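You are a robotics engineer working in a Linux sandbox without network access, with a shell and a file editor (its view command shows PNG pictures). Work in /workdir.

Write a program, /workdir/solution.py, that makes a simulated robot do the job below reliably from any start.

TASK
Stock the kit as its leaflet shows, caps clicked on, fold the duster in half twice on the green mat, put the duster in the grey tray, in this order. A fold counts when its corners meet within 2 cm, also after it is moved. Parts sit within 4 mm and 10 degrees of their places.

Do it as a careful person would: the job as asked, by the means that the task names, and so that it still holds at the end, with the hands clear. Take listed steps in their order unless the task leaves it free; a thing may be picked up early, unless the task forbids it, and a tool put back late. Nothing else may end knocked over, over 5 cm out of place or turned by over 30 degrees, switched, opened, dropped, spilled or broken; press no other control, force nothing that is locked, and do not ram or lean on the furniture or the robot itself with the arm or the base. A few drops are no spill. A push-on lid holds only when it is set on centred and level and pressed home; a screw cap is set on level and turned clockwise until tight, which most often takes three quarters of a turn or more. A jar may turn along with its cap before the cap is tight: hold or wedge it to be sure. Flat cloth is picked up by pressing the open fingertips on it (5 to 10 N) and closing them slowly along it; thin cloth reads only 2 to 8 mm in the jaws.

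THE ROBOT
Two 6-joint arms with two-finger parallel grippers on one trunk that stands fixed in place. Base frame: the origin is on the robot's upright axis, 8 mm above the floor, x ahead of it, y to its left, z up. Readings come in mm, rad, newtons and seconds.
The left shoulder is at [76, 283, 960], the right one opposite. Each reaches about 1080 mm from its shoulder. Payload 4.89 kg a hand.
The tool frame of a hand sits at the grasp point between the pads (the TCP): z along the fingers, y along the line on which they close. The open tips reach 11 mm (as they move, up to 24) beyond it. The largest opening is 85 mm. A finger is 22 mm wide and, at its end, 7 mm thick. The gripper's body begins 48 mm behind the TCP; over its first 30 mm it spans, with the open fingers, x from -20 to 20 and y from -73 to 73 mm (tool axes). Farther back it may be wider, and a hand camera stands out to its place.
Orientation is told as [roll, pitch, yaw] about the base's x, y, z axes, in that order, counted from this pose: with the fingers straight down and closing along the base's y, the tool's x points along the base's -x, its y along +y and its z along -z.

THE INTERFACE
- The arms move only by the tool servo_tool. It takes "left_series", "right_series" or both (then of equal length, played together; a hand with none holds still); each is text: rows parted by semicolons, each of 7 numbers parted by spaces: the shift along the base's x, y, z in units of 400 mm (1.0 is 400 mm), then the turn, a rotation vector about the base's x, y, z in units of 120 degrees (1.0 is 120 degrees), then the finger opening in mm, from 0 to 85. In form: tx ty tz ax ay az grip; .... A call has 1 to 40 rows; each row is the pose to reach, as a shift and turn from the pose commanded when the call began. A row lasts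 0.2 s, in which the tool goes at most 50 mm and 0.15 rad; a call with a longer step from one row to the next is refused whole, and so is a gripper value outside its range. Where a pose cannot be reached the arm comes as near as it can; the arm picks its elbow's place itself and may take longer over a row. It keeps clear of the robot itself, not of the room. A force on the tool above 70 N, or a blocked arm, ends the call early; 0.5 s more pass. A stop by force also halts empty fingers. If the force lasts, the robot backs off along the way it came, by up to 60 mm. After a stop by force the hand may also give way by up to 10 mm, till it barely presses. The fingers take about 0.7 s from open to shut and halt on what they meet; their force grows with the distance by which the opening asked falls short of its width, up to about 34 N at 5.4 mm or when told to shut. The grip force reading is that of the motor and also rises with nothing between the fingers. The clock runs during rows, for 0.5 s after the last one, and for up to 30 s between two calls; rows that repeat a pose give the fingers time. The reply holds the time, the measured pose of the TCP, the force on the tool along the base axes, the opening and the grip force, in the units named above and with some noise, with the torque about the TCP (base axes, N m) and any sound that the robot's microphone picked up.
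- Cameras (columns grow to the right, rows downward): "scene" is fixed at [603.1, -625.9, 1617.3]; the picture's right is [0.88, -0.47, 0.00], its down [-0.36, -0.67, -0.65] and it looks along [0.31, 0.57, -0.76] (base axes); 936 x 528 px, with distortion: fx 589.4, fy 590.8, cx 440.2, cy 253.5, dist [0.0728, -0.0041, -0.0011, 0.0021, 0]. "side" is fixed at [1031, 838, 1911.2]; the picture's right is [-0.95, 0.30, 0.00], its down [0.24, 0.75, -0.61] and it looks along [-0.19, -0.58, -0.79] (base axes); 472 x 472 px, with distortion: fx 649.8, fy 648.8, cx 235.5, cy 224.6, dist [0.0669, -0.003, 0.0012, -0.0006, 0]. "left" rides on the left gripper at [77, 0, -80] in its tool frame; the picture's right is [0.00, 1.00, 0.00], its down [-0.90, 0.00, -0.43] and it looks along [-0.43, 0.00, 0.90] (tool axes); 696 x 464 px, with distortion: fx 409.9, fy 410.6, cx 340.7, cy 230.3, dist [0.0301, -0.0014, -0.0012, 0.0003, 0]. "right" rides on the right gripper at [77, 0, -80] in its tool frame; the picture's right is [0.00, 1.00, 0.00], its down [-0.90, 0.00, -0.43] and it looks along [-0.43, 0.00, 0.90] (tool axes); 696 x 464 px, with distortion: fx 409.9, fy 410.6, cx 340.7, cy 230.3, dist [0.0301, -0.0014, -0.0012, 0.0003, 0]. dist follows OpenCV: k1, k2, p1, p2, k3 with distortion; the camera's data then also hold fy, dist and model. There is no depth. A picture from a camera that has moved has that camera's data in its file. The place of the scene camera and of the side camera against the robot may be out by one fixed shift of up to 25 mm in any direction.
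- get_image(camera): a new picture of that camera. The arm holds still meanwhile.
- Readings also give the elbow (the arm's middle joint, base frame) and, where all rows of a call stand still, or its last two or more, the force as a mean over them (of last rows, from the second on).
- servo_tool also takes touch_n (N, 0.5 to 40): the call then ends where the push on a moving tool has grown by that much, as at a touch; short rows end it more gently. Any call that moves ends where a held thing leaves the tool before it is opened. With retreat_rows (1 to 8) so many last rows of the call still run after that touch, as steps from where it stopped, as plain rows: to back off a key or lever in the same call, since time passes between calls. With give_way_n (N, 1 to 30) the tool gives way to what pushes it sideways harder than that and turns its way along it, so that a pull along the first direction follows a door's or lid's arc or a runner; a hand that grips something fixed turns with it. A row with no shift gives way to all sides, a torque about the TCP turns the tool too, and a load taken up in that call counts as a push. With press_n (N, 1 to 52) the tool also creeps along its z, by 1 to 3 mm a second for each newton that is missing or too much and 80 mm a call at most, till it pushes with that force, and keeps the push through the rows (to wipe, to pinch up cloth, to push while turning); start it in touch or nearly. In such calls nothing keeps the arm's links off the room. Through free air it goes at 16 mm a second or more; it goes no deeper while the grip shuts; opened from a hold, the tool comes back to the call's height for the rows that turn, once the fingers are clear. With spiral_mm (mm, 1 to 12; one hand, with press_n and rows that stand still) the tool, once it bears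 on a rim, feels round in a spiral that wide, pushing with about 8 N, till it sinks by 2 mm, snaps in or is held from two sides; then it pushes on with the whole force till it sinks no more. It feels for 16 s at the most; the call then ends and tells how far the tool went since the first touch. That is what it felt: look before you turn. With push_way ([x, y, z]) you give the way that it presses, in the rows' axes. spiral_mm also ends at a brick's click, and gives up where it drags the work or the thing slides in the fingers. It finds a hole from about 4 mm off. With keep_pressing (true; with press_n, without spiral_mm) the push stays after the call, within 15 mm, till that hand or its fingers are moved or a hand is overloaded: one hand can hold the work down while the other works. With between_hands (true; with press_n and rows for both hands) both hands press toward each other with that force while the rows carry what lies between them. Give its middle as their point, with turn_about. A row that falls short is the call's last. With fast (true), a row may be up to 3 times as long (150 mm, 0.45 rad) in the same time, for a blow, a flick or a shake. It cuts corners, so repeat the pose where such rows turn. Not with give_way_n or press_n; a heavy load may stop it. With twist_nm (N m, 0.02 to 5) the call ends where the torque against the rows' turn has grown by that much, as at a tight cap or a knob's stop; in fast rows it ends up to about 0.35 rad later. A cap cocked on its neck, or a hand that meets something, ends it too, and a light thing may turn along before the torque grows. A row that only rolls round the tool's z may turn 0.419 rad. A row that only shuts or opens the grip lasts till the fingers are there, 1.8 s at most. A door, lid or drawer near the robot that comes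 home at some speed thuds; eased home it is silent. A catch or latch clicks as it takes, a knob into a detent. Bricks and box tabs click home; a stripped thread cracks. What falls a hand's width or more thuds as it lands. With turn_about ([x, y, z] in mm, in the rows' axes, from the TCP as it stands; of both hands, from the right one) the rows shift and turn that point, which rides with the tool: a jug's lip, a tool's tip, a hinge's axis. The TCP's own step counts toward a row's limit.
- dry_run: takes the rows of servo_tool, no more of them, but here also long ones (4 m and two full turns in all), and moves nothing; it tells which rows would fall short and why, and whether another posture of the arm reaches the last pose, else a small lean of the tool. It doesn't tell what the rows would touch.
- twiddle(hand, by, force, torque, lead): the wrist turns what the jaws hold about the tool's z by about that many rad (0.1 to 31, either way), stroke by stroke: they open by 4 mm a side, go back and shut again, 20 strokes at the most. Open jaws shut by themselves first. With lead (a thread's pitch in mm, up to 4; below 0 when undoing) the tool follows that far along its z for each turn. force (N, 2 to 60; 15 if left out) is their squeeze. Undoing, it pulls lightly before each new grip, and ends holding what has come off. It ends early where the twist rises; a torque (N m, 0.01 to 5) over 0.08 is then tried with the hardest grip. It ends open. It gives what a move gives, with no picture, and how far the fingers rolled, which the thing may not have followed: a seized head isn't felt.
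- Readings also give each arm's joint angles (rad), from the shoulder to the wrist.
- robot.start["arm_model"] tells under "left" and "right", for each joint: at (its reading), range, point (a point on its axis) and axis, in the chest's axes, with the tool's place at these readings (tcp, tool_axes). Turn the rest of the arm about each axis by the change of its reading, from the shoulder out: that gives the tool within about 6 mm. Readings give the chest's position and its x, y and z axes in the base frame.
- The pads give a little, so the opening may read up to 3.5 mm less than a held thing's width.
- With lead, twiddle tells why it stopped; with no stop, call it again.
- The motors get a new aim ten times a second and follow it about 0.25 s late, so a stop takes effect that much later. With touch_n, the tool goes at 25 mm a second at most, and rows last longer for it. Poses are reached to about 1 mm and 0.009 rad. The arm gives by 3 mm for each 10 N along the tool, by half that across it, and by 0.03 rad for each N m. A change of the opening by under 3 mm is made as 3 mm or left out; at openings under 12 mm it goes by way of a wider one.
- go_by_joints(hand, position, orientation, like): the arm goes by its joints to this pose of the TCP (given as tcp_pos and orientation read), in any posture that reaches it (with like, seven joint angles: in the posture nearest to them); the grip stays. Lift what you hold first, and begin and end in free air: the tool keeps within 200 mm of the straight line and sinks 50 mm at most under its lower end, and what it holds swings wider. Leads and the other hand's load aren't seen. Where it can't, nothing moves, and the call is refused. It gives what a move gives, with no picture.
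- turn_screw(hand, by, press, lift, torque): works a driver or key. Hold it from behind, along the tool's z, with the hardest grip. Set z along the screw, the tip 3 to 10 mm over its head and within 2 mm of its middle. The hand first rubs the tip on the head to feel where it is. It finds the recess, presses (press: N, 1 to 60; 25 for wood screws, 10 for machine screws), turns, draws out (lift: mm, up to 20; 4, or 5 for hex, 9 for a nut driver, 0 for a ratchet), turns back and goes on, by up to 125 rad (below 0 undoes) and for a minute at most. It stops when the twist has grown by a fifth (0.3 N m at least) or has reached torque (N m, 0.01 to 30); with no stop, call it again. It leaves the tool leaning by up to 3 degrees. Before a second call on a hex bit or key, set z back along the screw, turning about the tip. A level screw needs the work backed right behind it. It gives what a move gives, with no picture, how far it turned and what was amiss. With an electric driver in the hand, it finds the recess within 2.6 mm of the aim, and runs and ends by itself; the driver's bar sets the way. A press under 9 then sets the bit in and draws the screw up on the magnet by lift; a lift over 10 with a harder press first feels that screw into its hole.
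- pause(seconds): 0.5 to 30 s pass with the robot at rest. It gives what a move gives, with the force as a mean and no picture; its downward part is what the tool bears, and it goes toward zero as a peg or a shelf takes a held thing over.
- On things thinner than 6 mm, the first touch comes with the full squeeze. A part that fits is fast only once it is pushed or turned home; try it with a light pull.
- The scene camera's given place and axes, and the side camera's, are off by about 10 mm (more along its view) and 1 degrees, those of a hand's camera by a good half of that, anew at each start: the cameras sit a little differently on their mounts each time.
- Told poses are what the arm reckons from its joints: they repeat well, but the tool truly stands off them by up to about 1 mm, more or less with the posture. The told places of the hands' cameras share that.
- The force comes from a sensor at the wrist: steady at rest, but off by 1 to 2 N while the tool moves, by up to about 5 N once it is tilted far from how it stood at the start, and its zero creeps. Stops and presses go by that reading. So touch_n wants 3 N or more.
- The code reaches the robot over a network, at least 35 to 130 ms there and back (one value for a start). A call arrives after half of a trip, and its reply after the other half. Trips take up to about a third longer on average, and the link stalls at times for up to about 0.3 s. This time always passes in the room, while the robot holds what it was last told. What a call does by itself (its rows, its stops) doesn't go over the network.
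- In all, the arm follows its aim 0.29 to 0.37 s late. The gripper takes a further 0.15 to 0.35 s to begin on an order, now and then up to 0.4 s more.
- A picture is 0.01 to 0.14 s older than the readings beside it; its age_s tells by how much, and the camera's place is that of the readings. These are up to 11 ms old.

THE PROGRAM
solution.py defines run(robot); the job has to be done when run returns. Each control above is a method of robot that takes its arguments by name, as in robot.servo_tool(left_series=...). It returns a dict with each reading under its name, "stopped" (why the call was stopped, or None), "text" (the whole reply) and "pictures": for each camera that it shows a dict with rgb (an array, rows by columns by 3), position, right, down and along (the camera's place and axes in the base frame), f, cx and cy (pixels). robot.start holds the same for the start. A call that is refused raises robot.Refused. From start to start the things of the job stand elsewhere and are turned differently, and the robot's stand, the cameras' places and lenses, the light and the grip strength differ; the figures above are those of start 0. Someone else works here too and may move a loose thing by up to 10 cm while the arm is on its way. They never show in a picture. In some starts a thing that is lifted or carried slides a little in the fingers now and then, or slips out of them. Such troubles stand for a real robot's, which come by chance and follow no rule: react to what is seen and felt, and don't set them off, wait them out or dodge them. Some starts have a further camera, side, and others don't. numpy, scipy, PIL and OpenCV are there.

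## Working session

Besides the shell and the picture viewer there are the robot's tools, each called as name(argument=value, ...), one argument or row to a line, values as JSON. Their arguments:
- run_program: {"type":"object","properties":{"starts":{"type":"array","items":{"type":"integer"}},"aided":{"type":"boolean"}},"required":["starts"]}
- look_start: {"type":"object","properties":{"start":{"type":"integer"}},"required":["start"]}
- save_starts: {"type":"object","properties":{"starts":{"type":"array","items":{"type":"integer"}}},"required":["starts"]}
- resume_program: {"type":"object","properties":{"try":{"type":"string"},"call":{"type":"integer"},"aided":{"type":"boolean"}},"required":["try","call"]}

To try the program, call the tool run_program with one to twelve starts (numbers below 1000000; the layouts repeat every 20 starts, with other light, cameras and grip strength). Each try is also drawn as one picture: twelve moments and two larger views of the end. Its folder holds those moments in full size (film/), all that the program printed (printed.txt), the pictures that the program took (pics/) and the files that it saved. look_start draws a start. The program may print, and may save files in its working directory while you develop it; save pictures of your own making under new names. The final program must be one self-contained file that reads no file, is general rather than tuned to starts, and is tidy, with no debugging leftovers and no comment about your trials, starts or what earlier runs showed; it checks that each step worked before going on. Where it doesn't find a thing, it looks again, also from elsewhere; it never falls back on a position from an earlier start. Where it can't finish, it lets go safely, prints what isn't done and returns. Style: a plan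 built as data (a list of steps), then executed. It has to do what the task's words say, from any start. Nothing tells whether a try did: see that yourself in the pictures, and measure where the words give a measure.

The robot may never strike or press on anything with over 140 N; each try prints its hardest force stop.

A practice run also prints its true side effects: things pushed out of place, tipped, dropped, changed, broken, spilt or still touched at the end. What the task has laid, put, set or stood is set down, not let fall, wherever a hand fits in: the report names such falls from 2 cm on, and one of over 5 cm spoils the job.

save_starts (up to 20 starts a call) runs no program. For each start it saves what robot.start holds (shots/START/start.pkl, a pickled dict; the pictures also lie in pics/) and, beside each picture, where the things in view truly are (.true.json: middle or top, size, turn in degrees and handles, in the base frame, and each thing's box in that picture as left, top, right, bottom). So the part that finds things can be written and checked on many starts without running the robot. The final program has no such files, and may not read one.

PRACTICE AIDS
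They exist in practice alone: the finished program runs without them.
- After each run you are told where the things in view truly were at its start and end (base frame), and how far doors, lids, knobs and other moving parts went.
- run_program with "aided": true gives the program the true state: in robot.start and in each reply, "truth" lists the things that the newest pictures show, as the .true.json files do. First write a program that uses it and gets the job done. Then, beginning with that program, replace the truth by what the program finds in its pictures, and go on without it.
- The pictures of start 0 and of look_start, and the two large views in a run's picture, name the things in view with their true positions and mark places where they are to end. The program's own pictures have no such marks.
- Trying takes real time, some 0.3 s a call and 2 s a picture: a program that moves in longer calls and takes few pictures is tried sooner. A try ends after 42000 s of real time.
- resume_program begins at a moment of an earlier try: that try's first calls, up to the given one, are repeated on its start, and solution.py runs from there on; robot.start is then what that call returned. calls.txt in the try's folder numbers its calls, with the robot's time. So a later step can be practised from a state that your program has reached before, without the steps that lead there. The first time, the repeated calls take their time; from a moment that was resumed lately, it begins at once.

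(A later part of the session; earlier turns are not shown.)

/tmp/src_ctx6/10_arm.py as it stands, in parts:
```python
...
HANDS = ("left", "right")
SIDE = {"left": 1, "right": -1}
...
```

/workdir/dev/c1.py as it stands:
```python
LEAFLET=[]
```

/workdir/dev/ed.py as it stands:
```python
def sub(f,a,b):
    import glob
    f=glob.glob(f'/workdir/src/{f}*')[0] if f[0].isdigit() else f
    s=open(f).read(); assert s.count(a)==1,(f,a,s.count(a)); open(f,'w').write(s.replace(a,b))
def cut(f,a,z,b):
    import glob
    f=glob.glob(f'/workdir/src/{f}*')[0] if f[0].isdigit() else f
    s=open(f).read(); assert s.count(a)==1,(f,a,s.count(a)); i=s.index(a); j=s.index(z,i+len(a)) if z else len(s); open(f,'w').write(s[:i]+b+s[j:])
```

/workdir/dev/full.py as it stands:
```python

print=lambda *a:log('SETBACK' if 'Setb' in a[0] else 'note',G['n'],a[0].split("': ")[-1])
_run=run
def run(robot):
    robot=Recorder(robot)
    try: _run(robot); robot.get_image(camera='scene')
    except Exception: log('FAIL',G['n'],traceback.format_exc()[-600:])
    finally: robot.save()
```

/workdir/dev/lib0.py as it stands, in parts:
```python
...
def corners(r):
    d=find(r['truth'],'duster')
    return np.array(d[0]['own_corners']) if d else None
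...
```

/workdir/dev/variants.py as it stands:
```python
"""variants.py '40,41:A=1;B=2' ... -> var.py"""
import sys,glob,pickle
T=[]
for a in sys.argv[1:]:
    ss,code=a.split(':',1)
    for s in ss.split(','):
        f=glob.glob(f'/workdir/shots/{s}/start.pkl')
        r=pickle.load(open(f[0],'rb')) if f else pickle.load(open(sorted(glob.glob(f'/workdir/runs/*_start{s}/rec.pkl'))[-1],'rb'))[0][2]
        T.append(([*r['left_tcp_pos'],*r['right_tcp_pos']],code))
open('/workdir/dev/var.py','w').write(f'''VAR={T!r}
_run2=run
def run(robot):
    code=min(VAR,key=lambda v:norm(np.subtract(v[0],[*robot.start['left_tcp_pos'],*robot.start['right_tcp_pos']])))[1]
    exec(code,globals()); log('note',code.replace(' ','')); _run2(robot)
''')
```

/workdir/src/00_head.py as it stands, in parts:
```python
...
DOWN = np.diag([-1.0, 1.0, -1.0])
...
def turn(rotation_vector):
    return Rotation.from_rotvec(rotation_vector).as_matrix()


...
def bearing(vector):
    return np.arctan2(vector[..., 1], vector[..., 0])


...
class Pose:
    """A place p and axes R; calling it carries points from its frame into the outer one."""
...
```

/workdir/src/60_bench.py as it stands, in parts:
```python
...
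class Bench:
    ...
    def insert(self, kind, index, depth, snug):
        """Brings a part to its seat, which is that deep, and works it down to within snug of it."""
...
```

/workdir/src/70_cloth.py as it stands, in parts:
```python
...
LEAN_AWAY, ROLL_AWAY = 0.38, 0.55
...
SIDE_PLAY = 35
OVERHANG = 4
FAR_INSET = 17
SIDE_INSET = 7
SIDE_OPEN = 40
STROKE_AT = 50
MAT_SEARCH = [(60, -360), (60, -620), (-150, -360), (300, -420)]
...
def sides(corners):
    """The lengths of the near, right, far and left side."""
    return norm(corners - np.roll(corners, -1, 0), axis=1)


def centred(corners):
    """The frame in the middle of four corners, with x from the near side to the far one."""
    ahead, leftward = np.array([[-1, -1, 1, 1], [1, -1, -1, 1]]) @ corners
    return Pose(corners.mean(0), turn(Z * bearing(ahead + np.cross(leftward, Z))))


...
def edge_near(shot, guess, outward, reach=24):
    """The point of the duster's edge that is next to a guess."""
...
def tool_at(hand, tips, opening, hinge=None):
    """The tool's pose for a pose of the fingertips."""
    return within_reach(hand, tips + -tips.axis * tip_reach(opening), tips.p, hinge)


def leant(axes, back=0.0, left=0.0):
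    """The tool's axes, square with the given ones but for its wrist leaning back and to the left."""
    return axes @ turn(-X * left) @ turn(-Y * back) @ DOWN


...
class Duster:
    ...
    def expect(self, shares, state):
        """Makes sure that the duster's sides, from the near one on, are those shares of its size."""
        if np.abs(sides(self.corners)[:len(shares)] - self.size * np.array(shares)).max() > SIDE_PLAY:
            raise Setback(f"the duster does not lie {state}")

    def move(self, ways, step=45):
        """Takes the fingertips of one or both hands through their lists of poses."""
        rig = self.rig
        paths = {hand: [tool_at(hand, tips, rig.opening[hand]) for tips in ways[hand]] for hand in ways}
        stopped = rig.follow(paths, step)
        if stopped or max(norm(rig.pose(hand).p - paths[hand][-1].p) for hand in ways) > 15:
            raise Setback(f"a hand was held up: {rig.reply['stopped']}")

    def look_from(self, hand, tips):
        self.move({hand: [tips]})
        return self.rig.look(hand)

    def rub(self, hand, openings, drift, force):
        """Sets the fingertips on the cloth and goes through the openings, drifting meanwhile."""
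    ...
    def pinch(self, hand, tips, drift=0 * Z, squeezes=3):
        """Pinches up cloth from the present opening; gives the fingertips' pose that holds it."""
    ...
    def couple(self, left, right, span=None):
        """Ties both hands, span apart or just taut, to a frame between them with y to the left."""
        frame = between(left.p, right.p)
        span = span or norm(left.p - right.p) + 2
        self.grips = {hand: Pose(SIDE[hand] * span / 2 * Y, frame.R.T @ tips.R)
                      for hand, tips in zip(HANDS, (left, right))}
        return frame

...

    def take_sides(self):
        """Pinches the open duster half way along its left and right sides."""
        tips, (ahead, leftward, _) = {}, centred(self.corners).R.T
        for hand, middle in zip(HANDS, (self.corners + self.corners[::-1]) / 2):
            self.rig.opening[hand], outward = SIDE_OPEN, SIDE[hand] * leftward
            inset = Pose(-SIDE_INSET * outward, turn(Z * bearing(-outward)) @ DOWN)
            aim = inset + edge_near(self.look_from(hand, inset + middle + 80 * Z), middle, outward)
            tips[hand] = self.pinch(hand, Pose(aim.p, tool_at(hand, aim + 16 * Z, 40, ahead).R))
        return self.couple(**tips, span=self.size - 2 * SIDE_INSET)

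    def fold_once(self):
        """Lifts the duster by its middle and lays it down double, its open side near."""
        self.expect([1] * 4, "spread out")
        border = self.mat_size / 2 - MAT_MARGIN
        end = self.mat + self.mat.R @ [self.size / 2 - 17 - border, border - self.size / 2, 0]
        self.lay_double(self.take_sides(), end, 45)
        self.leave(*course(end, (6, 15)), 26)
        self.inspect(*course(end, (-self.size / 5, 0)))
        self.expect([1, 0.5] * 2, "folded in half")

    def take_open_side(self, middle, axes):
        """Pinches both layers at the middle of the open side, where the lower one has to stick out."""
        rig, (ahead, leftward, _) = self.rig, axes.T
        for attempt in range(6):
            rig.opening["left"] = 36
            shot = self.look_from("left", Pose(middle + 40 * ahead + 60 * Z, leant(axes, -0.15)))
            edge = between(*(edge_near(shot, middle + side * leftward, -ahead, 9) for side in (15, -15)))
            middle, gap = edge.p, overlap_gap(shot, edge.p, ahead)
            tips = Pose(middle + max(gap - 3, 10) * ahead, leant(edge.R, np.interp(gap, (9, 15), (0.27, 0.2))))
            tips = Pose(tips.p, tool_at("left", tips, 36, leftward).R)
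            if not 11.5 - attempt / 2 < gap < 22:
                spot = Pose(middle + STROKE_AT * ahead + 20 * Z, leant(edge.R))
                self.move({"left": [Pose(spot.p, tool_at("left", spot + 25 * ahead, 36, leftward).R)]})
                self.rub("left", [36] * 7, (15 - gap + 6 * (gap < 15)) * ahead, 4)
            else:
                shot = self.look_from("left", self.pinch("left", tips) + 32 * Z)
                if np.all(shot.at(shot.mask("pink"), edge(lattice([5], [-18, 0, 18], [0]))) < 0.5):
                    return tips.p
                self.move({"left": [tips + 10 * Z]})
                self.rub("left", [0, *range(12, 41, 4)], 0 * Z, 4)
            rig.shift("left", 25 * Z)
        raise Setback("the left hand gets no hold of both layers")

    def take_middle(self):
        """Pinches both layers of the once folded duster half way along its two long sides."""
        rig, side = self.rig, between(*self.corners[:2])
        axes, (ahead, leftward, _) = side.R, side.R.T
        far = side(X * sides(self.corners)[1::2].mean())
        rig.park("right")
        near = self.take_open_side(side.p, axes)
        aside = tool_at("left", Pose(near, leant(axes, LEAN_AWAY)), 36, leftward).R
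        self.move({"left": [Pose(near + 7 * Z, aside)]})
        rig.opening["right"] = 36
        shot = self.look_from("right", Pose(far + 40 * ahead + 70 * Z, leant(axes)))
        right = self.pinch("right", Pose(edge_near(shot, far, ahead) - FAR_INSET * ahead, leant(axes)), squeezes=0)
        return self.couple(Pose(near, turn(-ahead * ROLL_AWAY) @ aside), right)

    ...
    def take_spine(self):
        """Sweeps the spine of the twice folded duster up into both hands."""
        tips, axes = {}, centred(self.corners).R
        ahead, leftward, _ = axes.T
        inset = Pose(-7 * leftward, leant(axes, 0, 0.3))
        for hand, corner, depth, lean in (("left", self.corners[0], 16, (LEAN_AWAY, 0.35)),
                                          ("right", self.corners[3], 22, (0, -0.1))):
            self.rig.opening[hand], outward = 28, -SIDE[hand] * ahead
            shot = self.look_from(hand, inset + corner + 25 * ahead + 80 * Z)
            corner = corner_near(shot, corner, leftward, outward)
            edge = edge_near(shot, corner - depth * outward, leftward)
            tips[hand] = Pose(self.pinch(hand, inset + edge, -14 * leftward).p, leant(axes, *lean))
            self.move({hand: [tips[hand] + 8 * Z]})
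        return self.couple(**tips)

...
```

View /tmp/m.png

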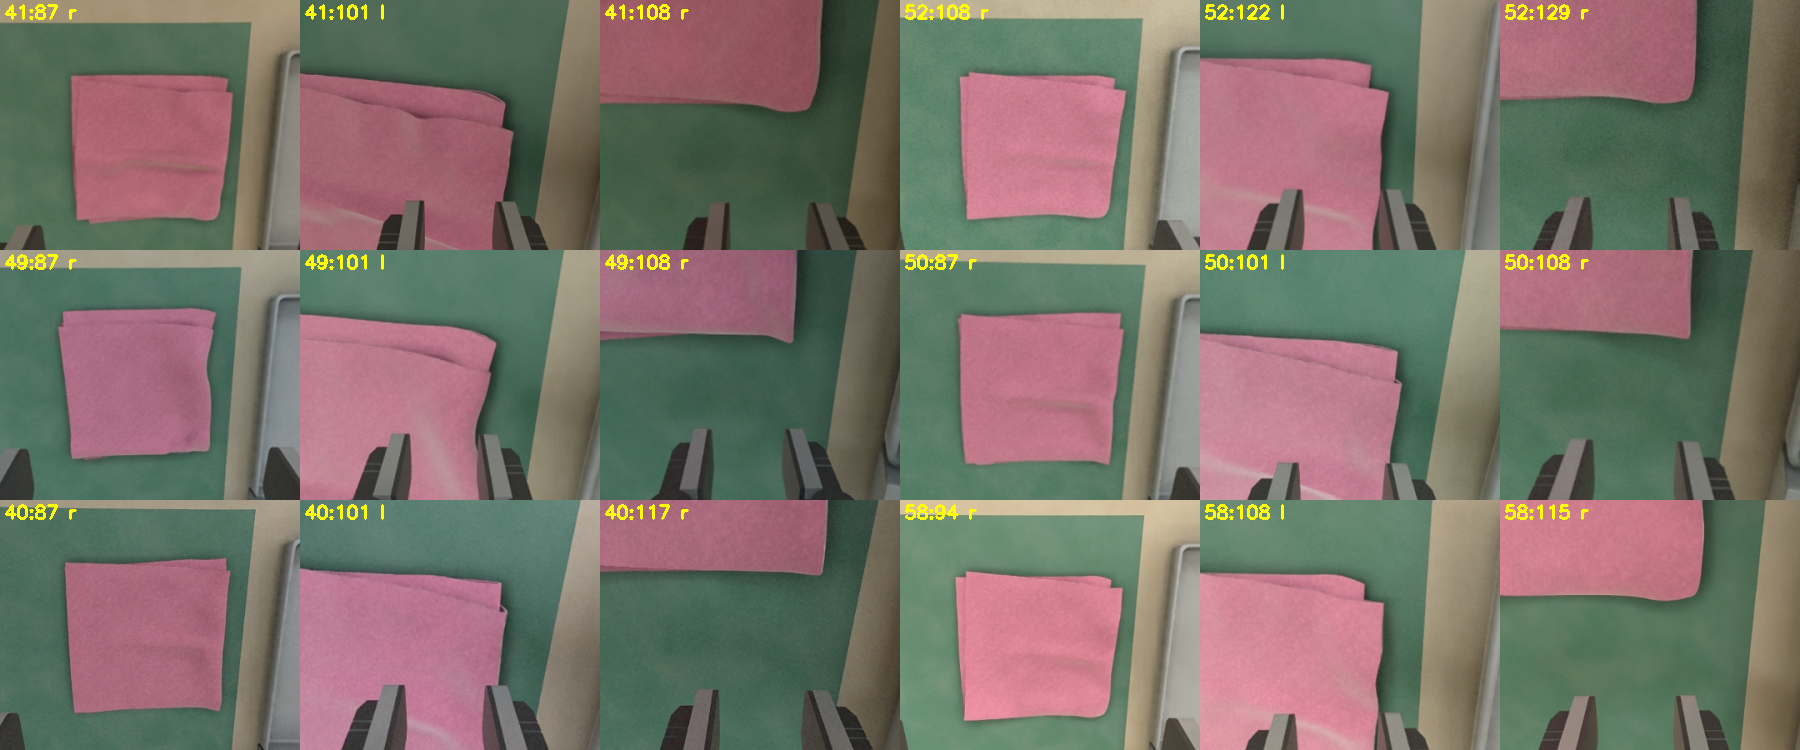

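```bash
cd /workdir/dev; cat > /tmp/e.py <<'E'
import sys; sys.path.insert(0,'/workdir/dev')
from ed import *
sub('70','SIDE_INSET = 7\nSIDE_OPEN = 40\n','')
sub('70','OVERHANG = 4','OVERHANG = 1')
sub('70','self.expect([1] * 4, "spread out")','self.expect([1, 1], "spread out")')
cut('70','    def take_sides(self):','    def fold_once','''    def take_sides(self):
        """Pinches the open duster half way along its left and right sides."""
        tips, span, (ahead, leftward, _) = {}, self.size, centred(self.corners).R.T
        for hand, middle in zip(HANDS, (self.corners + self.corners[::-1]) / 2):
            self.rig.opening[hand], outward = 40, SIDE[hand] * leftward
            aim = Pose(middle, turn(Z * bearing(-outward)) @ DOWN)
            edge = edge_near(self.look_from(hand, aim + (80 * Z - 12 * outward)), middle, outward)
            aim = level_tips(hand, aim + (edge - middle))
            inset = np.interp(-aim.axis @ outward, (0.05, 0.25), (7, 13))
            tips[hand], span = self.pinch(hand, aim + -inset * outward), span - inset
        return self.couple(**tips, span=span)

''')
sub('70','def leant(','''def level_tips(hand, tips):
    """The fingertips' pose, leant as the arm's length calls for, but with both tips equally high."""
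    return Pose(tips.p, tool_at(hand, tips + 20 * Z, 40, tips.R @ Y).R)


def leant(''')
cut('70','            tips = Pose(middle + max(gap','            else:','''            lean = np.interp(gap, (9, 15), (0.27, 0.2))
            tips = level_tips("left", Pose(middle + max(gap - 3, 10) * ahead, leant(edge.R, lean)))
            if not 10 - attempt / 2 < gap < 20:
                self.move({"left": [level_tips("left", Pose(middle + STROKE_AT * ahead + 20 * Z, leant(edge.R)))]})
                self.rub("left", [36] * 7, (15 - gap) * ahead, 4)
''')
sub('70','aside = tool_at("left", Pose(near, leant(axes, LEAN_AWAY)), 36, leftward).R','aside = level_tips("left", Pose(near, leant(axes, LEAN_AWAY))).R')
sub('70','("left", self.corners[0], 16,','("left", self.corners[0], 24,')
E
python3 /tmp/e.py; python3 variants.py '41,43,48,53,10,40:FAR_INSET=17' '46,55,112,52,58,15:FAR_INSET=24'; ./b.sh c_common.py full.py c1.py var.py
```

```text
1692 solution.py
```

run_program(
  starts=[41,43,48,53,10,40,46,55,112,52,58,15],
  aided=true,
)

```text
start 41: the program ran to its end; ended at 263 s after 127 calls; force stops 0; side effects: none; picture: runs/052_start41/film.png
truly, at the start (base frame, mm): contact cleaner bottle middle [485.0, 470.0, 776.0], turned 19.0 degrees; screen cleaner bottle middle [426.0, 365.0, 776.0], turned 105.0 degrees; swab tube middle [719.0, 436.0, 776.0], turned 166.0 degrees; soft brush middle [657.0, 338.0, 794.0], turned -74.0 degrees; brass brush middle [715.0, 355.0, 794.0], turned -74.0 degrees; contact pen middle [773.0, 372.0, 791.0], turned -74.0 degrees; bottle cap middle [758.0, 480.0, 745.0], turned -77.0 degrees; bottle cap middle [663.0, 447.0, 745.0], turned 92.0 degrees; bottle cap middle [477.0, 319.0, 745.0], turned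 87.0 degrees; pen cap middle [581.0, 407.0, 745.0], turned 158.0 degrees; duster middle [745.0, -162.0, 738.0], its own corners [[536.0, -59.0, 738.0], [633.0, -371.0, 737.0], [950.0, -260.0, 737.0], [858.0, 28.0, 737.0]], 96% lying open; green mat top [731.0, -179.0, 736.0], turned -83.0 degrees; grey tray top [621.0, 170.0, 740.0], turned -83.0 degrees; small microphone middle [590.0, 585.0, 751.0], turned -81.0 degrees; small microphone middle [479.0, 570.0, 751.0], turned -86.0 degrees; small microphone middle [701.0, 599.0, 751.0], turned -79.0 degrees
truly, at the end (base frame, mm): contact cleaner bottle middle [485.0, 470.0, 776.0], turned 19.0 degrees; screen cleaner bottle middle [426.0, 365.0, 776.0], turned 105.0 degrees; swab tube middle [719.0, 436.0, 776.0], turned 166.0 degrees; soft brush middle [657.0, 338.0, 794.0], turned -74.0 degrees; brass brush middle [715.0, 355.0, 794.0], turned -74.0 degrees; contact pen middle [773.0, 372.0, 791.0], turned -74.0 degrees; bottle cap middle [758.0, 480.0, 745.0], turned -77.0 degrees; bottle cap middle [663.0, 447.0, 745.0], turned 92.0 degrees; bottle cap middle [477.0, 319.0, 745.0], turned 87.0 degrees; pen cap middle [581.0, 407.0, 745.0], turned 158.0 degrees; duster middle [616.0, 151.0, 744.0], its own corners [[558.0, 59.0, 741.0], [555.0, 59.0, 746.0], [565.0, 49.0, 744.0], [564.0, 47.0, 742.0]], 27% lying open; green mat top [731.0, -179.0, 736.0], turned -83.0 degrees; grey tray top [621.0, 170.0, 740.0], turned -83.0 degrees; small microphone middle [479.0, 570.0, 751.0], turned -86.0 degrees; spare battery pack middle [448.0, 687.0, 779.0], turned -83.0 degrees; spare battery pack middle [500.0, 694.0, 779.0], turned -83.0 degrees

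start 43: the program ran to its end; ended at 268 s after 127 calls; force stops 0; side effects: none; picture: runs/052_start43/film.png
truly, at the start (base frame, mm): contact cleaner bottle middle [672.0, 282.0, 769.0], turned -55.0 degrees; screen cleaner bottle middle [850.0, 323.0, 769.0], turned 22.0 degrees; swab tube middle [835.0, 204.0, 769.0], turned -166.0 degrees; soft brush middle [767.0, 159.0, 787.0], turned -101.0 degrees; brass brush middle [826.0, 148.0, 787.0], turned -101.0 degrees; contact pen middle [885.0, 136.0, 784.0], turned -101.0 degrees; bottle cap middle [530.0, 245.0, 738.0], turned -75.0 degrees; bottle cap middle [705.0, 203.0, 738.0], turned -37.0 degrees; bottle cap middle [719.0, 327.0, 738.0], turned 9.0 degrees; pen cap middle [578.0, 196.0, 738.0], turned 5.0 degrees; duster middle [636.0, -323.0, 731.0], its own corners [[477.0, -153.0, 731.0], [457.0, -480.0, 730.0], [793.0, -487.0, 730.0], [808.0, -186.0, 730.0]], 96% lying open; green mat top [628.0, -344.0, 729.0], turned -102.0 degrees; grey tray top [636.0, 22.0, 733.0], turned -102.0 degrees; small microphone middle [632.0, 447.0, 744.0], turned -105.0 degrees; small microphone middle [741.0, 424.0, 744.0], turned -100.0 degrees; tall battery pack middle [793.0, 536.0, 791.0], turned -102.0 degrees
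truly, at the end (base frame, mm): contact cleaner bottle middle [672.0, 282.0, 769.0], turned -55.0 degrees; screen cleaner bottle middle [850.0, 323.0, 769.0], turned 22.0 degrees; swab tube middle [835.0, 204.0, 769.0], turned -166.0 degrees; soft brush middle [767.0, 159.0, 787.0], turned -101.0 degrees; brass brush middle [826.0, 148.0, 787.0], turned -101.0 degrees; contact pen middle [885.0, 136.0, 784.0], turned -101.0 degrees; bottle cap middle [530.0, 245.0, 738.0], turned -75.0 degrees; bottle cap middle [705.0, 203.0, 738.0], turned -37.0 degrees; bottle cap middle [719.0, 327.0, 738.0], turned 9.0 degrees; pen cap middle [578.0, 196.0, 738.0], turned 5.0 degrees; duster middle [625.0, 4.0, 736.0], its own corners [[536.0, -60.0, 734.0], [537.0, -60.0, 738.0], [542.0, -74.0, 737.0], [539.0, -70.0, 735.0]], 27% lying open; green mat top [628.0, -344.0, 729.0], turned -102.0 degrees; grey tray top [636.0, 22.0, 733.0], turned -102.0 degrees; spare battery pack middle [641.0, 567.0, 772.0], turned -102.0 degrees; spare battery pack middle [692.0, 557.0, 772.0], turned -102.0 degrees; small microphone middle [632.0, 447.0, 744.0], turned -105.0 degrees

start 48: the program ran to its end; ended at 272 s after 133 calls; force stops 0; side effects: none; picture: runs/052_start48/film.png
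truly, at the start (base frame, mm): contact cleaner bottle middle [588.0, 429.0, 777.0], turned 37.0 degrees; screen cleaner bottle middle [489.0, 293.0, 777.0], turned -172.0 degrees; swab tube middle [487.0, 402.0, 777.0], turned -144.0 degrees; soft brush middle [670.0, 255.0, 795.0], turned -74.0 degrees; brass brush middle [727.0, 272.0, 795.0], turned -74.0 degrees; contact pen middle [785.0, 289.0, 792.0], turned -74.0 degrees; bottle cap middle [782.0, 366.0, 746.0], turned -128.0 degrees; bottle cap middle [608.0, 345.0, 746.0], turned 3.0 degrees; bottle cap middle [609.0, 251.0, 746.0], turned -161.0 degrees; pen cap middle [553.0, 362.0, 746.0], turned 36.0 degrees; duster middle [641.0, -256.0, 739.0], its own corners [[444.0, -130.0, 739.0], [507.0, -452.0, 738.0], [833.0, -375.0, 738.0], [774.0, -80.0, 738.0]], 97% lying open; green mat top [641.0, -282.0, 737.0], turned -89.0 degrees; grey tray top [568.0, 77.0, 741.0], turned -89.0 degrees; small microphone middle [469.0, 490.0, 752.0], turned -92.0 degrees; small microphone middle [581.0, 493.0, 752.0], turned -87.0 degrees; small microphone middle [693.0, 495.0, 752.0], turned -85.0 degrees
truly, at the end (base frame, mm): contact cleaner bottle middle [588.0, 429.0, 777.0], turned 37.0 degrees; screen cleaner bottle middle [489.0, 293.0, 777.0], turned -172.0 degrees; swab tube middle [487.0, 402.0, 777.0], turned -144.0 degrees; soft brush middle [670.0, 255.0, 795.0], turned -74.0 degrees; brass brush middle [727.0, 272.0, 795.0], turned -74.0 degrees; contact pen middle [785.0, 289.0, 792.0], turned -74.0 degrees; bottle cap middle [782.0, 366.0, 746.0], turned -128.0 degrees; bottle cap middle [608.0, 345.0, 746.0], turned 3.0 degrees; bottle cap middle [609.0, 251.0, 746.0], turned -161.0 degrees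; pen cap middle [553.0, 362.0, 746.0], turned 36.0 degrees; duster middle [551.0, 62.0, 744.0], its own corners [[472.0, -14.0, 742.0], [464.0, -3.0, 747.0], [472.0, -19.0, 745.0], [475.0, -17.0, 743.0]], 26% lying open; green mat top [641.0, -282.0, 737.0], turned -89.0 degrees; grey tray top [568.0, 77.0, 741.0], turned -89.0 degrees; spare battery pack middle [451.0, 609.0, 780.0], turned -89.0 degrees; spare battery pack middle [503.0, 611.0, 780.0], turned -89.0 degrees; spare battery pack middle [555.0, 612.0, 780.0], turned -89.0 degrees

start 53: the program ran to its end; ended at 265 s after 127 calls; force stops 0; side effects: none; picture: runs/052_start53/film.png
truly, at the start (base frame, mm): contact cleaner bottle middle [957.0, 414.0, 767.0], turned 115.0 degrees; screen cleaner bottle middle [807.0, 367.0, 767.0], turned -23.0 degrees; swab tube middle [1098.0, 319.0, 767.0], turned -154.0 degrees; soft brush middle [945.0, 252.0, 785.0], turned -97.0 degrees; brass brush middle [1004.0, 245.0, 785.0], turned -97.0 degrees; contact pen middle [1064.0, 237.0, 782.0], turned -97.0 degrees; bottle cap middle [914.0, 328.0, 736.0], turned 20.0 degrees; bottle cap middle [781.0, 437.0, 736.0], turned 105.0 degrees; bottle cap middle [789.0, 284.0, 736.0], turned -23.0 degrees; pen cap middle [1016.0, 309.0, 736.0], turned -173.0 degrees; duster middle [845.0, -266.0, 729.0], its own corners [[677.0, -105.0, 729.0], [675.0, -432.0, 728.0], [1011.0, -421.0, 728.0], [1010.0, -119.0, 728.0]], 97% lying open; green mat top [846.0, -266.0, 727.0], turned -100.0 degrees; grey tray top [846.0, 100.0, 731.0], turned -100.0 degrees; small microphone middle [831.0, 525.0, 742.0], turned -103.0 degrees; spare battery pack middle [837.0, 645.0, 770.0], turned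 -100.0 degrees; spare battery pack middle [889.0, 636.0, 770.0], turned -100.0 degrees
truly, at the end (base frame, mm): contact cleaner bottle middle [957.0, 414.0, 767.0], turned 115.0 degrees; screen cleaner bottle middle [807.0, 367.0, 767.0], turned -23.0 degrees; swab tube middle [1098.0, 319.0, 767.0], turned -154.0 degrees; soft brush middle [945.0, 252.0, 785.0], turned -97.0 degrees; brass brush middle [1004.0, 245.0, 785.0], turned -97.0 degrees; contact pen middle [1064.0, 237.0, 782.0], turned -97.0 degrees; bottle cap middle [914.0, 328.0, 736.0], turned 20.0 degrees; bottle cap middle [781.0, 437.0, 736.0], turned 105.0 degrees; bottle cap middle [789.0, 284.0, 736.0], turned -23.0 degrees; pen cap middle [1016.0, 309.0, 736.0], turned -173.0 degrees; duster middle [837.0, 81.0, 734.0], its own corners [[754.0, 14.0, 732.0], [746.0, 17.0, 737.0], [752.0, 3.0, 735.0], [757.0, 2.0, 733.0]], 27% lying open; green mat top [846.0, -266.0, 727.0], turned -100.0 degrees; grey tray top [846.0, 100.0, 731.0], turned -100.0 degrees

start 10: the program ran to its end; ended at 253 s after 122 calls; force stops 0; side effects: none; picture: runs/052_start10/film.png
truly, at the start (base frame, mm): contact cleaner bottle middle [713.0, 219.0, 785.0], turned 66.0 degrees; screen cleaner bottle middle [917.0, 216.0, 785.0], turned -80.0 degrees; swab tube middle [872.0, 149.0, 785.0], turned -129.0 degrees; soft brush middle [765.0, 110.0, 803.0], turned -106.0 degrees; brass brush middle [823.0, 93.0, 803.0], turned -106.0 degrees; contact pen middle [880.0, 76.0, 800.0], turned -106.0 degrees; bottle cap middle [650.0, 214.0, 754.0], turned 172.0 degrees; bottle cap middle [638.0, 115.0, 754.0], turned -44.0 degrees; bottle cap middle [586.0, 118.0, 754.0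], turned -67.0 degrees; pen cap middle [565.0, -3.0, 754.0], turned 73.0 degrees; duster middle [700.0, -451.0, 747.0], its own corners [[545.0, -277.0, 747.0], [518.0, -603.0, 746.0], [853.0, -618.0, 746.0], [876.0, -317.0, 746.0]], 96% lying open; green mat top [695.0, -442.0, 745.0], turned -102.0 degrees; grey tray top [708.0, -77.0, 749.0], turned -102.0 degrees; cleaning kit middle [739.0, -84.0, 765.0], turned -102.0 degrees; small microphone middle [708.0, 348.0, 760.0], turned -105.0 degrees; brush holder middle [823.0, 93.0, 759.0], turned -106.0 degrees
truly, at the end (base frame, mm): contact cleaner bottle middle [713.0, 219.0, 785.0], turned 66.0 degrees; screen cleaner bottle middle [917.0, 216.0, 785.0], turned -80.0 degrees; swab tube middle [872.0, 149.0, 785.0], turned -129.0 degrees; soft brush middle [765.0, 110.0, 803.0], turned -106.0 degrees; brass brush middle [823.0, 93.0, 803.0], turned -106.0 degrees; contact pen middle [880.0, 76.0, 800.0], turned -106.0 degrees; bottle cap middle [650.0, 214.0, 754.0], turned 172.0 degrees; bottle cap middle [638.0, 115.0, 754.0], turned -44.0 degrees; bottle cap middle [586.0, 118.0, 754.0], turned -67.0 degrees; pen cap middle [565.0, -3.0, 754.0], turned 73.0 degrees; duster middle [699.0, -86.0, 753.0], its own corners [[621.0, -167.0, 750.0], [617.0, -143.0, 755.0], [615.0, -158.0, 753.0], [601.0, -149.0, 757.0]], 28% lying open; green mat top [695.0, -442.0, 745.0], turned -102.0 degrees; grey tray top [708.0, -77.0, 749.0], turned -102.0 degrees; spare battery pack middle [719.0, 468.0, 788.0], turned -102.0 degrees; spare battery pack middle [769.0, 457.0, 788.0], turned -102.0 degrees; small microphone middle [708.0, 348.0, 760.0], turned -105.0 degrees

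start 40: the program ran to its end; ended at 254 s after 127 calls; force stops 0; side effects: none; picture: runs/052_start40/film.png
truly, at the start (base frame, mm): contact cleaner bottle middle [766.0, 436.0, 775.0], turned -110.0 degrees; screen cleaner bottle middle [599.0, 446.0, 775.0], turned 166.0 degrees; swab tube middle [533.0, 359.0, 775.0], turned -170.0 degrees; soft brush middle [786.0, 356.0, 793.0], turned -92.0 degrees; brass brush middle [846.0, 354.0, 793.0], turned -92.0 degrees; contact pen middle [906.0, 352.0, 790.0], turned -92.0 degrees; bottle cap middle [528.0, 241.0, 744.0], turned 13.0 degrees; bottle cap middle [571.0, 516.0, 744.0], turned 161.0 degrees; bottle cap middle [637.0, 372.0, 744.0], turned 155.0 degrees; pen cap middle [583.0, 360.0, 744.0], turned -120.0 degrees; duster middle [753.0, -199.0, 737.0], its own corners [[556.0, -75.0, 737.0], [620.0, -396.0, 736.0], [946.0, -318.0, 736.0], [885.0, -23.0, 736.0]], 97% lying open; green mat top [753.0, -199.0, 735.0], turned -89.0 degrees; grey tray top [680.0, 159.0, 739.0], turned -89.0 degrees; small microphone middle [582.0, 572.0, 750.0], turned -92.0 degrees; small microphone middle [693.0, 575.0, 750.0], turned -87.0 degrees; spare battery pack middle [564.0, 692.0, 778.0], turned -89.0 degrees
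truly, at the end (base frame, mm): contact cleaner bottle middle [766.0, 436.0, 775.0], turned -110.0 degrees; screen cleaner bottle middle [599.0, 446.0, 775.0], turned 166.0 degrees; swab tube middle [533.0, 359.0, 775.0], turned -170.0 degrees; soft brush middle [786.0, 356.0, 793.0], turned -92.0 degrees; brass brush middle [846.0, 354.0, 793.0], turned -92.0 degrees; contact pen middle [906.0, 352.0, 790.0], turned -92.0 degrees; bottle cap middle [528.0, 241.0, 744.0], turned 13.0 degrees; bottle cap middle [571.0, 516.0, 744.0], turned 161.0 degrees; bottle cap middle [637.0, 372.0, 744.0], turned 155.0 degrees; pen cap middle [583.0, 360.0, 744.0], turned -120.0 degrees; duster middle [685.0, 130.0, 745.0], its own corners [[600.0, 61.0, 740.0], [593.0, 60.0, 740.0], [603.0, 45.0, 743.0], [677.0, 32.0, 776.0]], 29% lying open; green mat top [753.0, -199.0, 735.0], turned -89.0 degrees; grey tray top [680.0, 159.0, 739.0], turned -89.0 degrees; spare battery pack middle [564.0, 692.0, 778.0], turned -89.0 degrees; small microphone middle [582.0, 572.0, 750.0], turned -92.0 degrees; spare battery pack middle [616.0, 693.0, 778.0], turned -89.0 degrees

start 46: the program ran to its end; ended at 265 s after 127 calls; force stops 0; side effects: none; picture: runs/052_start46/film.png
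truly, at the start (base frame, mm): contact cleaner bottle middle [641.0, 326.0, 766.0], turned -43.0 degrees; screen cleaner bottle middle [755.0, 289.0, 766.0], turned -76.0 degrees; swab tube middle [749.0, 376.0, 766.0], turned -179.0 degrees; soft brush middle [843.0, 299.0, 784.0], turned -73.0 degrees; brass brush middle [901.0, 317.0, 784.0], turned -73.0 degrees; contact pen middle [958.0, 334.0, 781.0], turned -73.0 degrees; bottle cap middle [829.0, 400.0, 735.0], turned 137.0 degrees; bottle cap middle [662.0, 379.0, 735.0], turned -166.0 degrees; bottle cap middle [656.0, 260.0, 735.0], turned -113.0 degrees; pen cap middle [926.0, 440.0, 735.0], turned -152.0 degrees; duster middle [834.0, -237.0, 728.0], its own corners [[635.0, -114.0, 728.0], [703.0, -435.0, 727.0], [1028.0, -353.0, 727.0], [964.0, -59.0, 727.0]], 96% lying open; green mat top [831.0, -250.0, 726.0], turned -87.0 degrees; grey tray top [747.0, 106.0, 730.0], turned -87.0 degrees; small microphone middle [636.0, 516.0, 740.0], turned -90.0 degrees; spare battery pack middle [614.0, 635.0, 769.0], turned -87.0 degrees; spare battery pack middle [666.0, 638.0, 769.0], turned -87.0 degrees
truly, at the end (base frame, mm): contact cleaner bottle middle [641.0, 326.0, 766.0], turned -43.0 degrees; screen cleaner bottle middle [755.0, 289.0, 766.0], turned -76.0 degrees; swab tube middle [749.0, 376.0, 766.0], turned -179.0 degrees; soft brush middle [843.0, 299.0, 784.0], turned -73.0 degrees; brass brush middle [901.0, 317.0, 784.0], turned -73.0 degrees; contact pen middle [958.0, 334.0, 781.0], turned -73.0 degrees; bottle cap middle [829.0, 400.0, 735.0], turned 137.0 degrees; bottle cap middle [662.0, 379.0, 735.0], turned -166.0 degrees; bottle cap middle [656.0, 260.0, 735.0], turned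 -113.0 degrees; pen cap middle [926.0, 440.0, 735.0], turned -152.0 degrees; duster middle [741.0, 90.0, 733.0], its own corners [[672.0, 5.0, 730.0], [670.0, 5.0, 735.0], [679.0, -6.0, 733.0], [679.0, -6.0, 731.0]], 27% lying open; green mat top [831.0, -250.0, 726.0], turned -87.0 degrees; grey tray top [747.0, 106.0, 730.0], turned -87.0 degrees; spare battery pack middle [614.0, 635.0, 769.0], turned -87.0 degrees; small microphone middle [636.0, 516.0, 740.0], turned -90.0 degrees; spare battery pack middle [666.0, 638.0, 769.0], turned -87.0 degrees

start 55: the program ran to its end; ended at 258 s after 127 calls; force stops 0; side effects: none; picture: runs/052_start55/film.png
truly, at the start (base frame, mm): contact cleaner bottle middle [490.0, 381.0, 777.0], turned -4.0 degrees; screen cleaner bottle middle [425.0, 295.0, 777.0], turned -52.0 degrees; swab tube middle [569.0, 342.0, 777.0], turned 67.0 degrees; soft brush middle [637.0, 391.0, 795.0], turned -89.0 degrees; brass brush middle [697.0, 393.0, 795.0], turned -89.0 degrees; contact pen middle [757.0, 394.0, 792.0], turned -89.0 degrees; bottle cap middle [474.0, 474.0, 746.0], turned 113.0 degrees; bottle cap middle [541.0, 519.0, 746.0], turned 151.0 degrees; bottle cap middle [615.0, 524.0, 746.0], turned -122.0 degrees; pen cap middle [829.0, 468.0, 746.0], turned -83.0 degrees; duster middle [737.0, -159.0, 739.0], its own corners [[529.0, -56.0, 739.0], [625.0, -369.0, 738.0], [942.0, -257.0, 738.0], [850.0, 30.0, 738.0]], 96% lying open; green mat top [726.0, -176.0, 737.0], turned -82.0 degrees; grey tray top [610.0, 171.0, 741.0], turned -82.0 degrees; small microphone middle [573.0, 585.0, 752.0], turned -80.0 degrees; tall battery pack middle [584.0, 708.0, 799.0], turned -82.0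 degrees; tall battery pack middle [636.0, 715.0, 799.0], turned -82.0 degrees
truly, at the end (base frame, mm): contact cleaner bottle middle [490.0, 381.0, 777.0], turned -4.0 degrees; screen cleaner bottle middle [425.0, 295.0, 777.0], turned -52.0 degrees; swab tube middle [569.0, 342.0, 777.0], turned 67.0 degrees; soft brush middle [637.0, 391.0, 795.0], turned -89.0 degrees; brass brush middle [697.0, 393.0, 795.0], turned -89.0 degrees; contact pen middle [757.0, 394.0, 792.0], turned -89.0 degrees; bottle cap middle [474.0, 474.0, 746.0], turned 113.0 degrees; bottle cap middle [541.0, 519.0, 746.0], turned 151.0 degrees; bottle cap middle [615.0, 524.0, 746.0], turned -122.0 degrees; pen cap middle [829.0, 468.0, 746.0], turned -83.0 degrees; duster middle [606.0, 161.0, 744.0], its own corners [[549.0, 66.0, 742.0], [549.0, 64.0, 747.0], [554.0, 61.0, 745.0], [554.0, 64.0, 743.0]], 26% lying open; green mat top [726.0, -176.0, 737.0], turned -82.0 degrees; grey tray top [610.0, 171.0, 741.0], turned -82.0 degrees; small microphone middle [462.0, 569.0, 752.0], turned -85.0 degrees; spare battery pack middle [481.0, 693.0, 780.0], turned -82.0 degrees; spare battery pack middle [533.0, 700.0, 780.0], turned -82.0 degrees

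start 112: the program ran to its end; ended at 284 s after 136 calls; force stops 0; side effects: none; picture: runs/052_start112/film.png
truly, at the start (base frame, mm): contact cleaner bottle middle [540.0, 505.0, 772.0], turned -143.0 degrees; screen cleaner bottle middle [668.0, 554.0, 772.0], turned 175.0 degrees; swab tube middle [608.0, 555.0, 772.0], turned 59.0 degrees; soft brush middle [689.0, 410.0, 790.0], turned -78.0 degrees; brass brush middle [748.0, 422.0, 790.0], turned -78.0 degrees; contact pen middle [806.0, 434.0, 787.0], turned -78.0 degrees; bottle cap middle [484.0, 244.0, 741.0], turned -153.0 degrees; bottle cap middle [577.0, 452.0, 741.0], turned 100.0 degrees; bottle cap middle [524.0, 413.0, 741.0], turned 31.0 degrees; pen cap middle [629.0, 452.0, 741.0], turned -89.0 degrees; duster middle [776.0, -107.0, 735.0], its own corners [[565.0, -7.0, 734.0], [668.0, -318.0, 734.0], [982.0, -201.0, 734.0], [886.0, 85.0, 734.0]], 97% lying open; green mat top [779.0, -134.0, 733.0], turned -80.0 degrees; grey tray top [652.0, 209.0, 736.0], turned -80.0 degrees; small microphone middle [491.0, 602.0, 747.0], turned -83.0 degrees; small microphone middle [601.0, 622.0, 747.0], turned -78.0 degrees; brush holder middle [748.0, 422.0, 746.0], turned -78.0 degrees
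truly, at the end (base frame, mm): contact cleaner bottle middle [540.0, 505.0, 772.0], turned -143.0 degrees; screen cleaner bottle middle [668.0, 554.0, 772.0], turned 175.0 degrees; swab tube middle [608.0, 555.0, 772.0], turned 59.0 degrees; soft brush middle [689.0, 410.0, 790.0], turned -78.0 degrees; brass brush middle [748.0, 422.0, 790.0], turned -78.0 degrees; contact pen middle [806.0, 434.0, 787.0], turned -78.0 degrees; bottle cap middle [484.0, 244.0, 741.0], turned -153.0 degrees; bottle cap middle [577.0, 452.0, 741.0], turned 100.0 degrees; bottle cap middle [524.0, 413.0, 741.0], turned 31.0 degrees; pen cap middle [629.0, 452.0, 741.0], turned -89.0 degrees; duster middle [635.0, 190.0, 740.0], its own corners [[557.0, 104.0, 737.0], [580.0, 98.0, 743.0], [583.0, 99.0, 741.0], [559.0, 102.0, 739.0]], 27% lying open; green mat top [779.0, -134.0, 733.0], turned -80.0 degrees; grey tray top [652.0, 209.0, 736.0], turned -80.0 degrees; small microphone middle [491.0, 602.0, 747.0], turned -83.0 degrees; spare battery pack middle [455.0, 718.0, 775.0], turned -80.0 degrees; spare battery pack middle [506.0, 727.0, 775.0], turned -80.0 degrees

start 52: the program ran to its end; ended at 269 s after 128 calls; force stops 0; side effects: none; picture: runs/052_start52/film.png
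truly, at the start (base frame, mm): contact cleaner bottle middle [540.0, 505.0, 774.0], turned -143.0 degrees; screen cleaner bottle middle [668.0, 554.0, 774.0], turned 175.0 degrees; swab tube middle [608.0, 555.0, 774.0], turned 59.0 degrees; soft brush middle [689.0, 410.0, 792.0], turned -78.0 degrees; brass brush middle [748.0, 422.0, 792.0], turned -78.0 degrees; contact pen middle [806.0, 434.0, 789.0], turned -78.0 degrees; bottle cap middle [484.0, 244.0, 743.0], turned -153.0 degrees; bottle cap middle [577.0, 452.0, 743.0], turned 100.0 degrees; bottle cap middle [524.0, 413.0, 743.0], turned 31.0 degrees; pen cap middle [629.0, 452.0, 743.0], turned -89.0 degrees; duster middle [776.0, -107.0, 737.0], its own corners [[565.0, -7.0, 736.0], [668.0, -318.0, 736.0], [982.0, -201.0, 736.0], [886.0, 85.0, 736.0]], 97% lying open; green mat top [779.0, -134.0, 735.0], turned -80.0 degrees; grey tray top [652.0, 209.0, 738.0], turned -80.0 degrees; small microphone middle [491.0, 602.0, 749.0], turned -83.0 degrees; small microphone middle [601.0, 622.0, 749.0], turned -78.0 degrees; brush holder middle [748.0, 422.0, 748.0], turned -78.0 degrees
truly, at the end (base frame, mm): contact cleaner bottle middle [540.0, 505.0, 774.0], turned -143.0 degrees; screen cleaner bottle middle [668.0, 554.0, 774.0], turned 175.0 degrees; swab tube middle [608.0, 555.0, 774.0], turned 59.0 degrees; soft brush middle [689.0, 410.0, 792.0], turned -78.0 degrees; brass brush middle [748.0, 422.0, 792.0], turned -78.0 degrees; contact pen middle [806.0, 434.0, 789.0], turned -78.0 degrees; bottle cap middle [484.0, 244.0, 743.0], turned -153.0 degrees; bottle cap middle [577.0, 452.0, 743.0], turned 100.0 degrees; bottle cap middle [524.0, 413.0, 743.0], turned 31.0 degrees;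 pen cap middle [629.0, 452.0, 743.0], turned -89.0 degrees; duster middle [648.0, 196.0, 741.0], its own corners [[593.0, 100.0, 739.0], [590.0, 100.0, 744.0], [602.0, 90.0, 742.0], [605.0, 90.0, 739.0]], 27% lying open; green mat top [779.0, -134.0, 735.0], turned -80.0 degrees; grey tray top [652.0, 209.0, 738.0], turned -80.0 degrees; small microphone middle [491.0, 602.0, 749.0], turned -83.0 degrees; spare battery pack middle [455.0, 718.0, 777.0], turned -80.0 degrees; spare battery pack middle [506.0, 727.0, 777.0], turned -80.0 degrees

start 58: the program ran to its end; ended at 274 s after 136 calls; force stops 0; side effects: none; picture: runs/052_start58/film.png
truly, at the start (base frame, mm): contact cleaner bottle middle [480.0, 579.0, 784.0], turned 156.0 degrees; screen cleaner bottle middle [450.0, 515.0, 784.0], turned 2.0 degrees; swab tube middle [609.0, 620.0, 784.0], turned -115.0 degrees; soft brush middle [535.0, 520.0, 802.0], turned -93.0 degrees; brass brush middle [595.0, 517.0, 802.0], turned -93.0 degrees; contact pen middle [655.0, 514.0, 799.0], turned -93.0 degrees; bottle cap middle [356.0, 443.0, 753.0], turned 29.0 degrees; bottle cap middle [484.0, 642.0, 753.0], turned -59.0 degrees; bottle cap middle [719.0, 585.0, 753.0], turned 129.0 degrees; pen cap middle [746.0, 482.0, 753.0], turned 56.0 degrees; duster middle [649.0, -12.0, 746.0], its own corners [[436.0, 83.0, 746.0], [546.0, -226.0, 745.0], [858.0, -101.0, 745.0], [755.0, 182.0, 745.0]], 96% lying open; green mat top [645.0, -25.0, 744.0], turned -81.0 degrees; grey tray top [522.0, 319.0, 748.0], turned -81.0 degrees; brush holder middle [595.0, 517.0, 758.0], turned -93.0 degrees; small microphone middle [365.0, 714.0, 759.0], turned -84.0 degrees; small microphone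 middle [476.0, 732.0, 759.0], turned -79.0 degrees
truly, at the end (base frame, mm): contact cleaner bottle middle [480.0, 579.0, 784.0], turned 156.0 degrees; screen cleaner bottle middle [450.0, 515.0, 784.0], turned 2.0 degrees; swab tube middle [609.0, 620.0, 784.0], turned -115.0 degrees; soft brush middle [535.0, 520.0, 802.0], turned -93.0 degrees; brass brush middle [595.0, 517.0, 802.0], turned -93.0 degrees; contact pen middle [655.0, 514.0, 799.0], turned -93.0 degrees; bottle cap middle [356.0, 443.0, 753.0], turned 29.0 degrees; bottle cap middle [484.0, 642.0, 753.0], turned -59.0 degrees; bottle cap middle [719.0, 585.0, 753.0], turned 129.0 degrees; pen cap middle [746.0, 482.0, 753.0], turned 56.0 degrees; duster middle [511.0, 301.0, 751.0], its own corners [[452.0, 208.0, 749.0], [437.0, 217.0, 754.0], [451.0, 204.0, 752.0], [456.0, 206.0, 751.0]], 27% lying open; green mat top [645.0, -25.0, 744.0], turned -81.0 degrees; grey tray top [522.0, 319.0, 748.0], turned -81.0 degrees; brush holder middle [595.0, 517.0, 758.0], turned -93.0 degrees; small microphone middle [476.0, 732.0, 759.0], turned -79.0 degrees; small microphone middle [365.0, 714.0, 759.0], turned -84.0 degrees

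start 15: the program ran to its end; ended at 265 s after 127 calls; force stops 0; side effects: none; picture: runs/052_start15/film.png
truly, at the start (base frame, mm): contact cleaner bottle middle [660.0, 254.0, 767.0], turned -4.0 degrees; screen cleaner bottle middle [595.0, 168.0, 767.0], turned -52.0 degrees; swab tube middle [739.0, 215.0, 767.0], turned 67.0 degrees; soft brush middle [807.0, 264.0, 785.0], turned -89.0 degrees; brass brush middle [867.0, 266.0, 785.0], turned -89.0 degrees; contact pen middle [927.0, 267.0, 782.0], turned -89.0 degrees; bottle cap middle [644.0, 346.0, 736.0], turned 113.0 degrees; bottle cap middle [711.0, 392.0, 736.0], turned 151.0 degrees; bottle cap middle [785.0, 397.0, 736.0], turned -122.0 degrees; pen cap middle [999.0, 341.0, 736.0], turned -83.0 degrees; duster middle [907.0, -286.0, 729.0], its own corners [[698.0, -183.0, 729.0], [795.0, -496.0, 728.0], [1112.0, -384.0, 728.0], [1020.0, -97.0, 728.0]], 96% lying open; green mat top [896.0, -303.0, 727.0], turned -82.0 degrees; grey tray top [780.0, 44.0, 731.0], turned -82.0 degrees; small microphone middle [632.0, 442.0, 742.0], turned -85.0 degrees; spare battery pack middle [600.0, 559.0, 770.0], turned -82.0 degrees; cleaning kit middle [812.0, 49.0, 747.0], turned -82.0 degrees
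truly, at the end (base frame, mm): contact cleaner bottle middle [660.0, 254.0, 767.0], turned -4.0 degrees; screen cleaner bottle middle [595.0, 168.0, 767.0], turned -52.0 degrees; swab tube middle [739.0, 215.0, 767.0], turned 67.0 degrees; soft brush middle [807.0, 264.0, 785.0], turned -89.0 degrees; brass brush middle [867.0, 266.0, 785.0], turned -89.0 degrees; contact pen middle [927.0, 267.0, 782.0], turned -89.0 degrees; bottle cap middle [644.0, 346.0, 736.0], turned 113.0 degrees; bottle cap middle [711.0, 392.0, 736.0], turned 151.0 degrees; bottle cap middle [785.0, 397.0, 736.0], turned -122.0 degrees; pen cap middle [999.0, 341.0, 736.0], turned -83.0 degrees; duster middle [770.0, 29.0, 734.0], its own corners [[711.0, -64.0, 732.0], [710.0, -67.0, 737.0], [712.0, -68.0, 735.0], [711.0, -65.0, 734.0]], 25% lying open; green mat top [896.0, -303.0, 727.0], turned -82.0 degrees; grey tray top [780.0, 44.0, 731.0], turned -82.0 degrees; spare battery pack middle [651.0, 566.0, 770.0], turned -82.0 degrees; small microphone middle [632.0, 442.0, 742.0], turned -85.0 degrees; spare battery pack middle [703.0, 573.0, 770.0], turned -82.0 degrees
```

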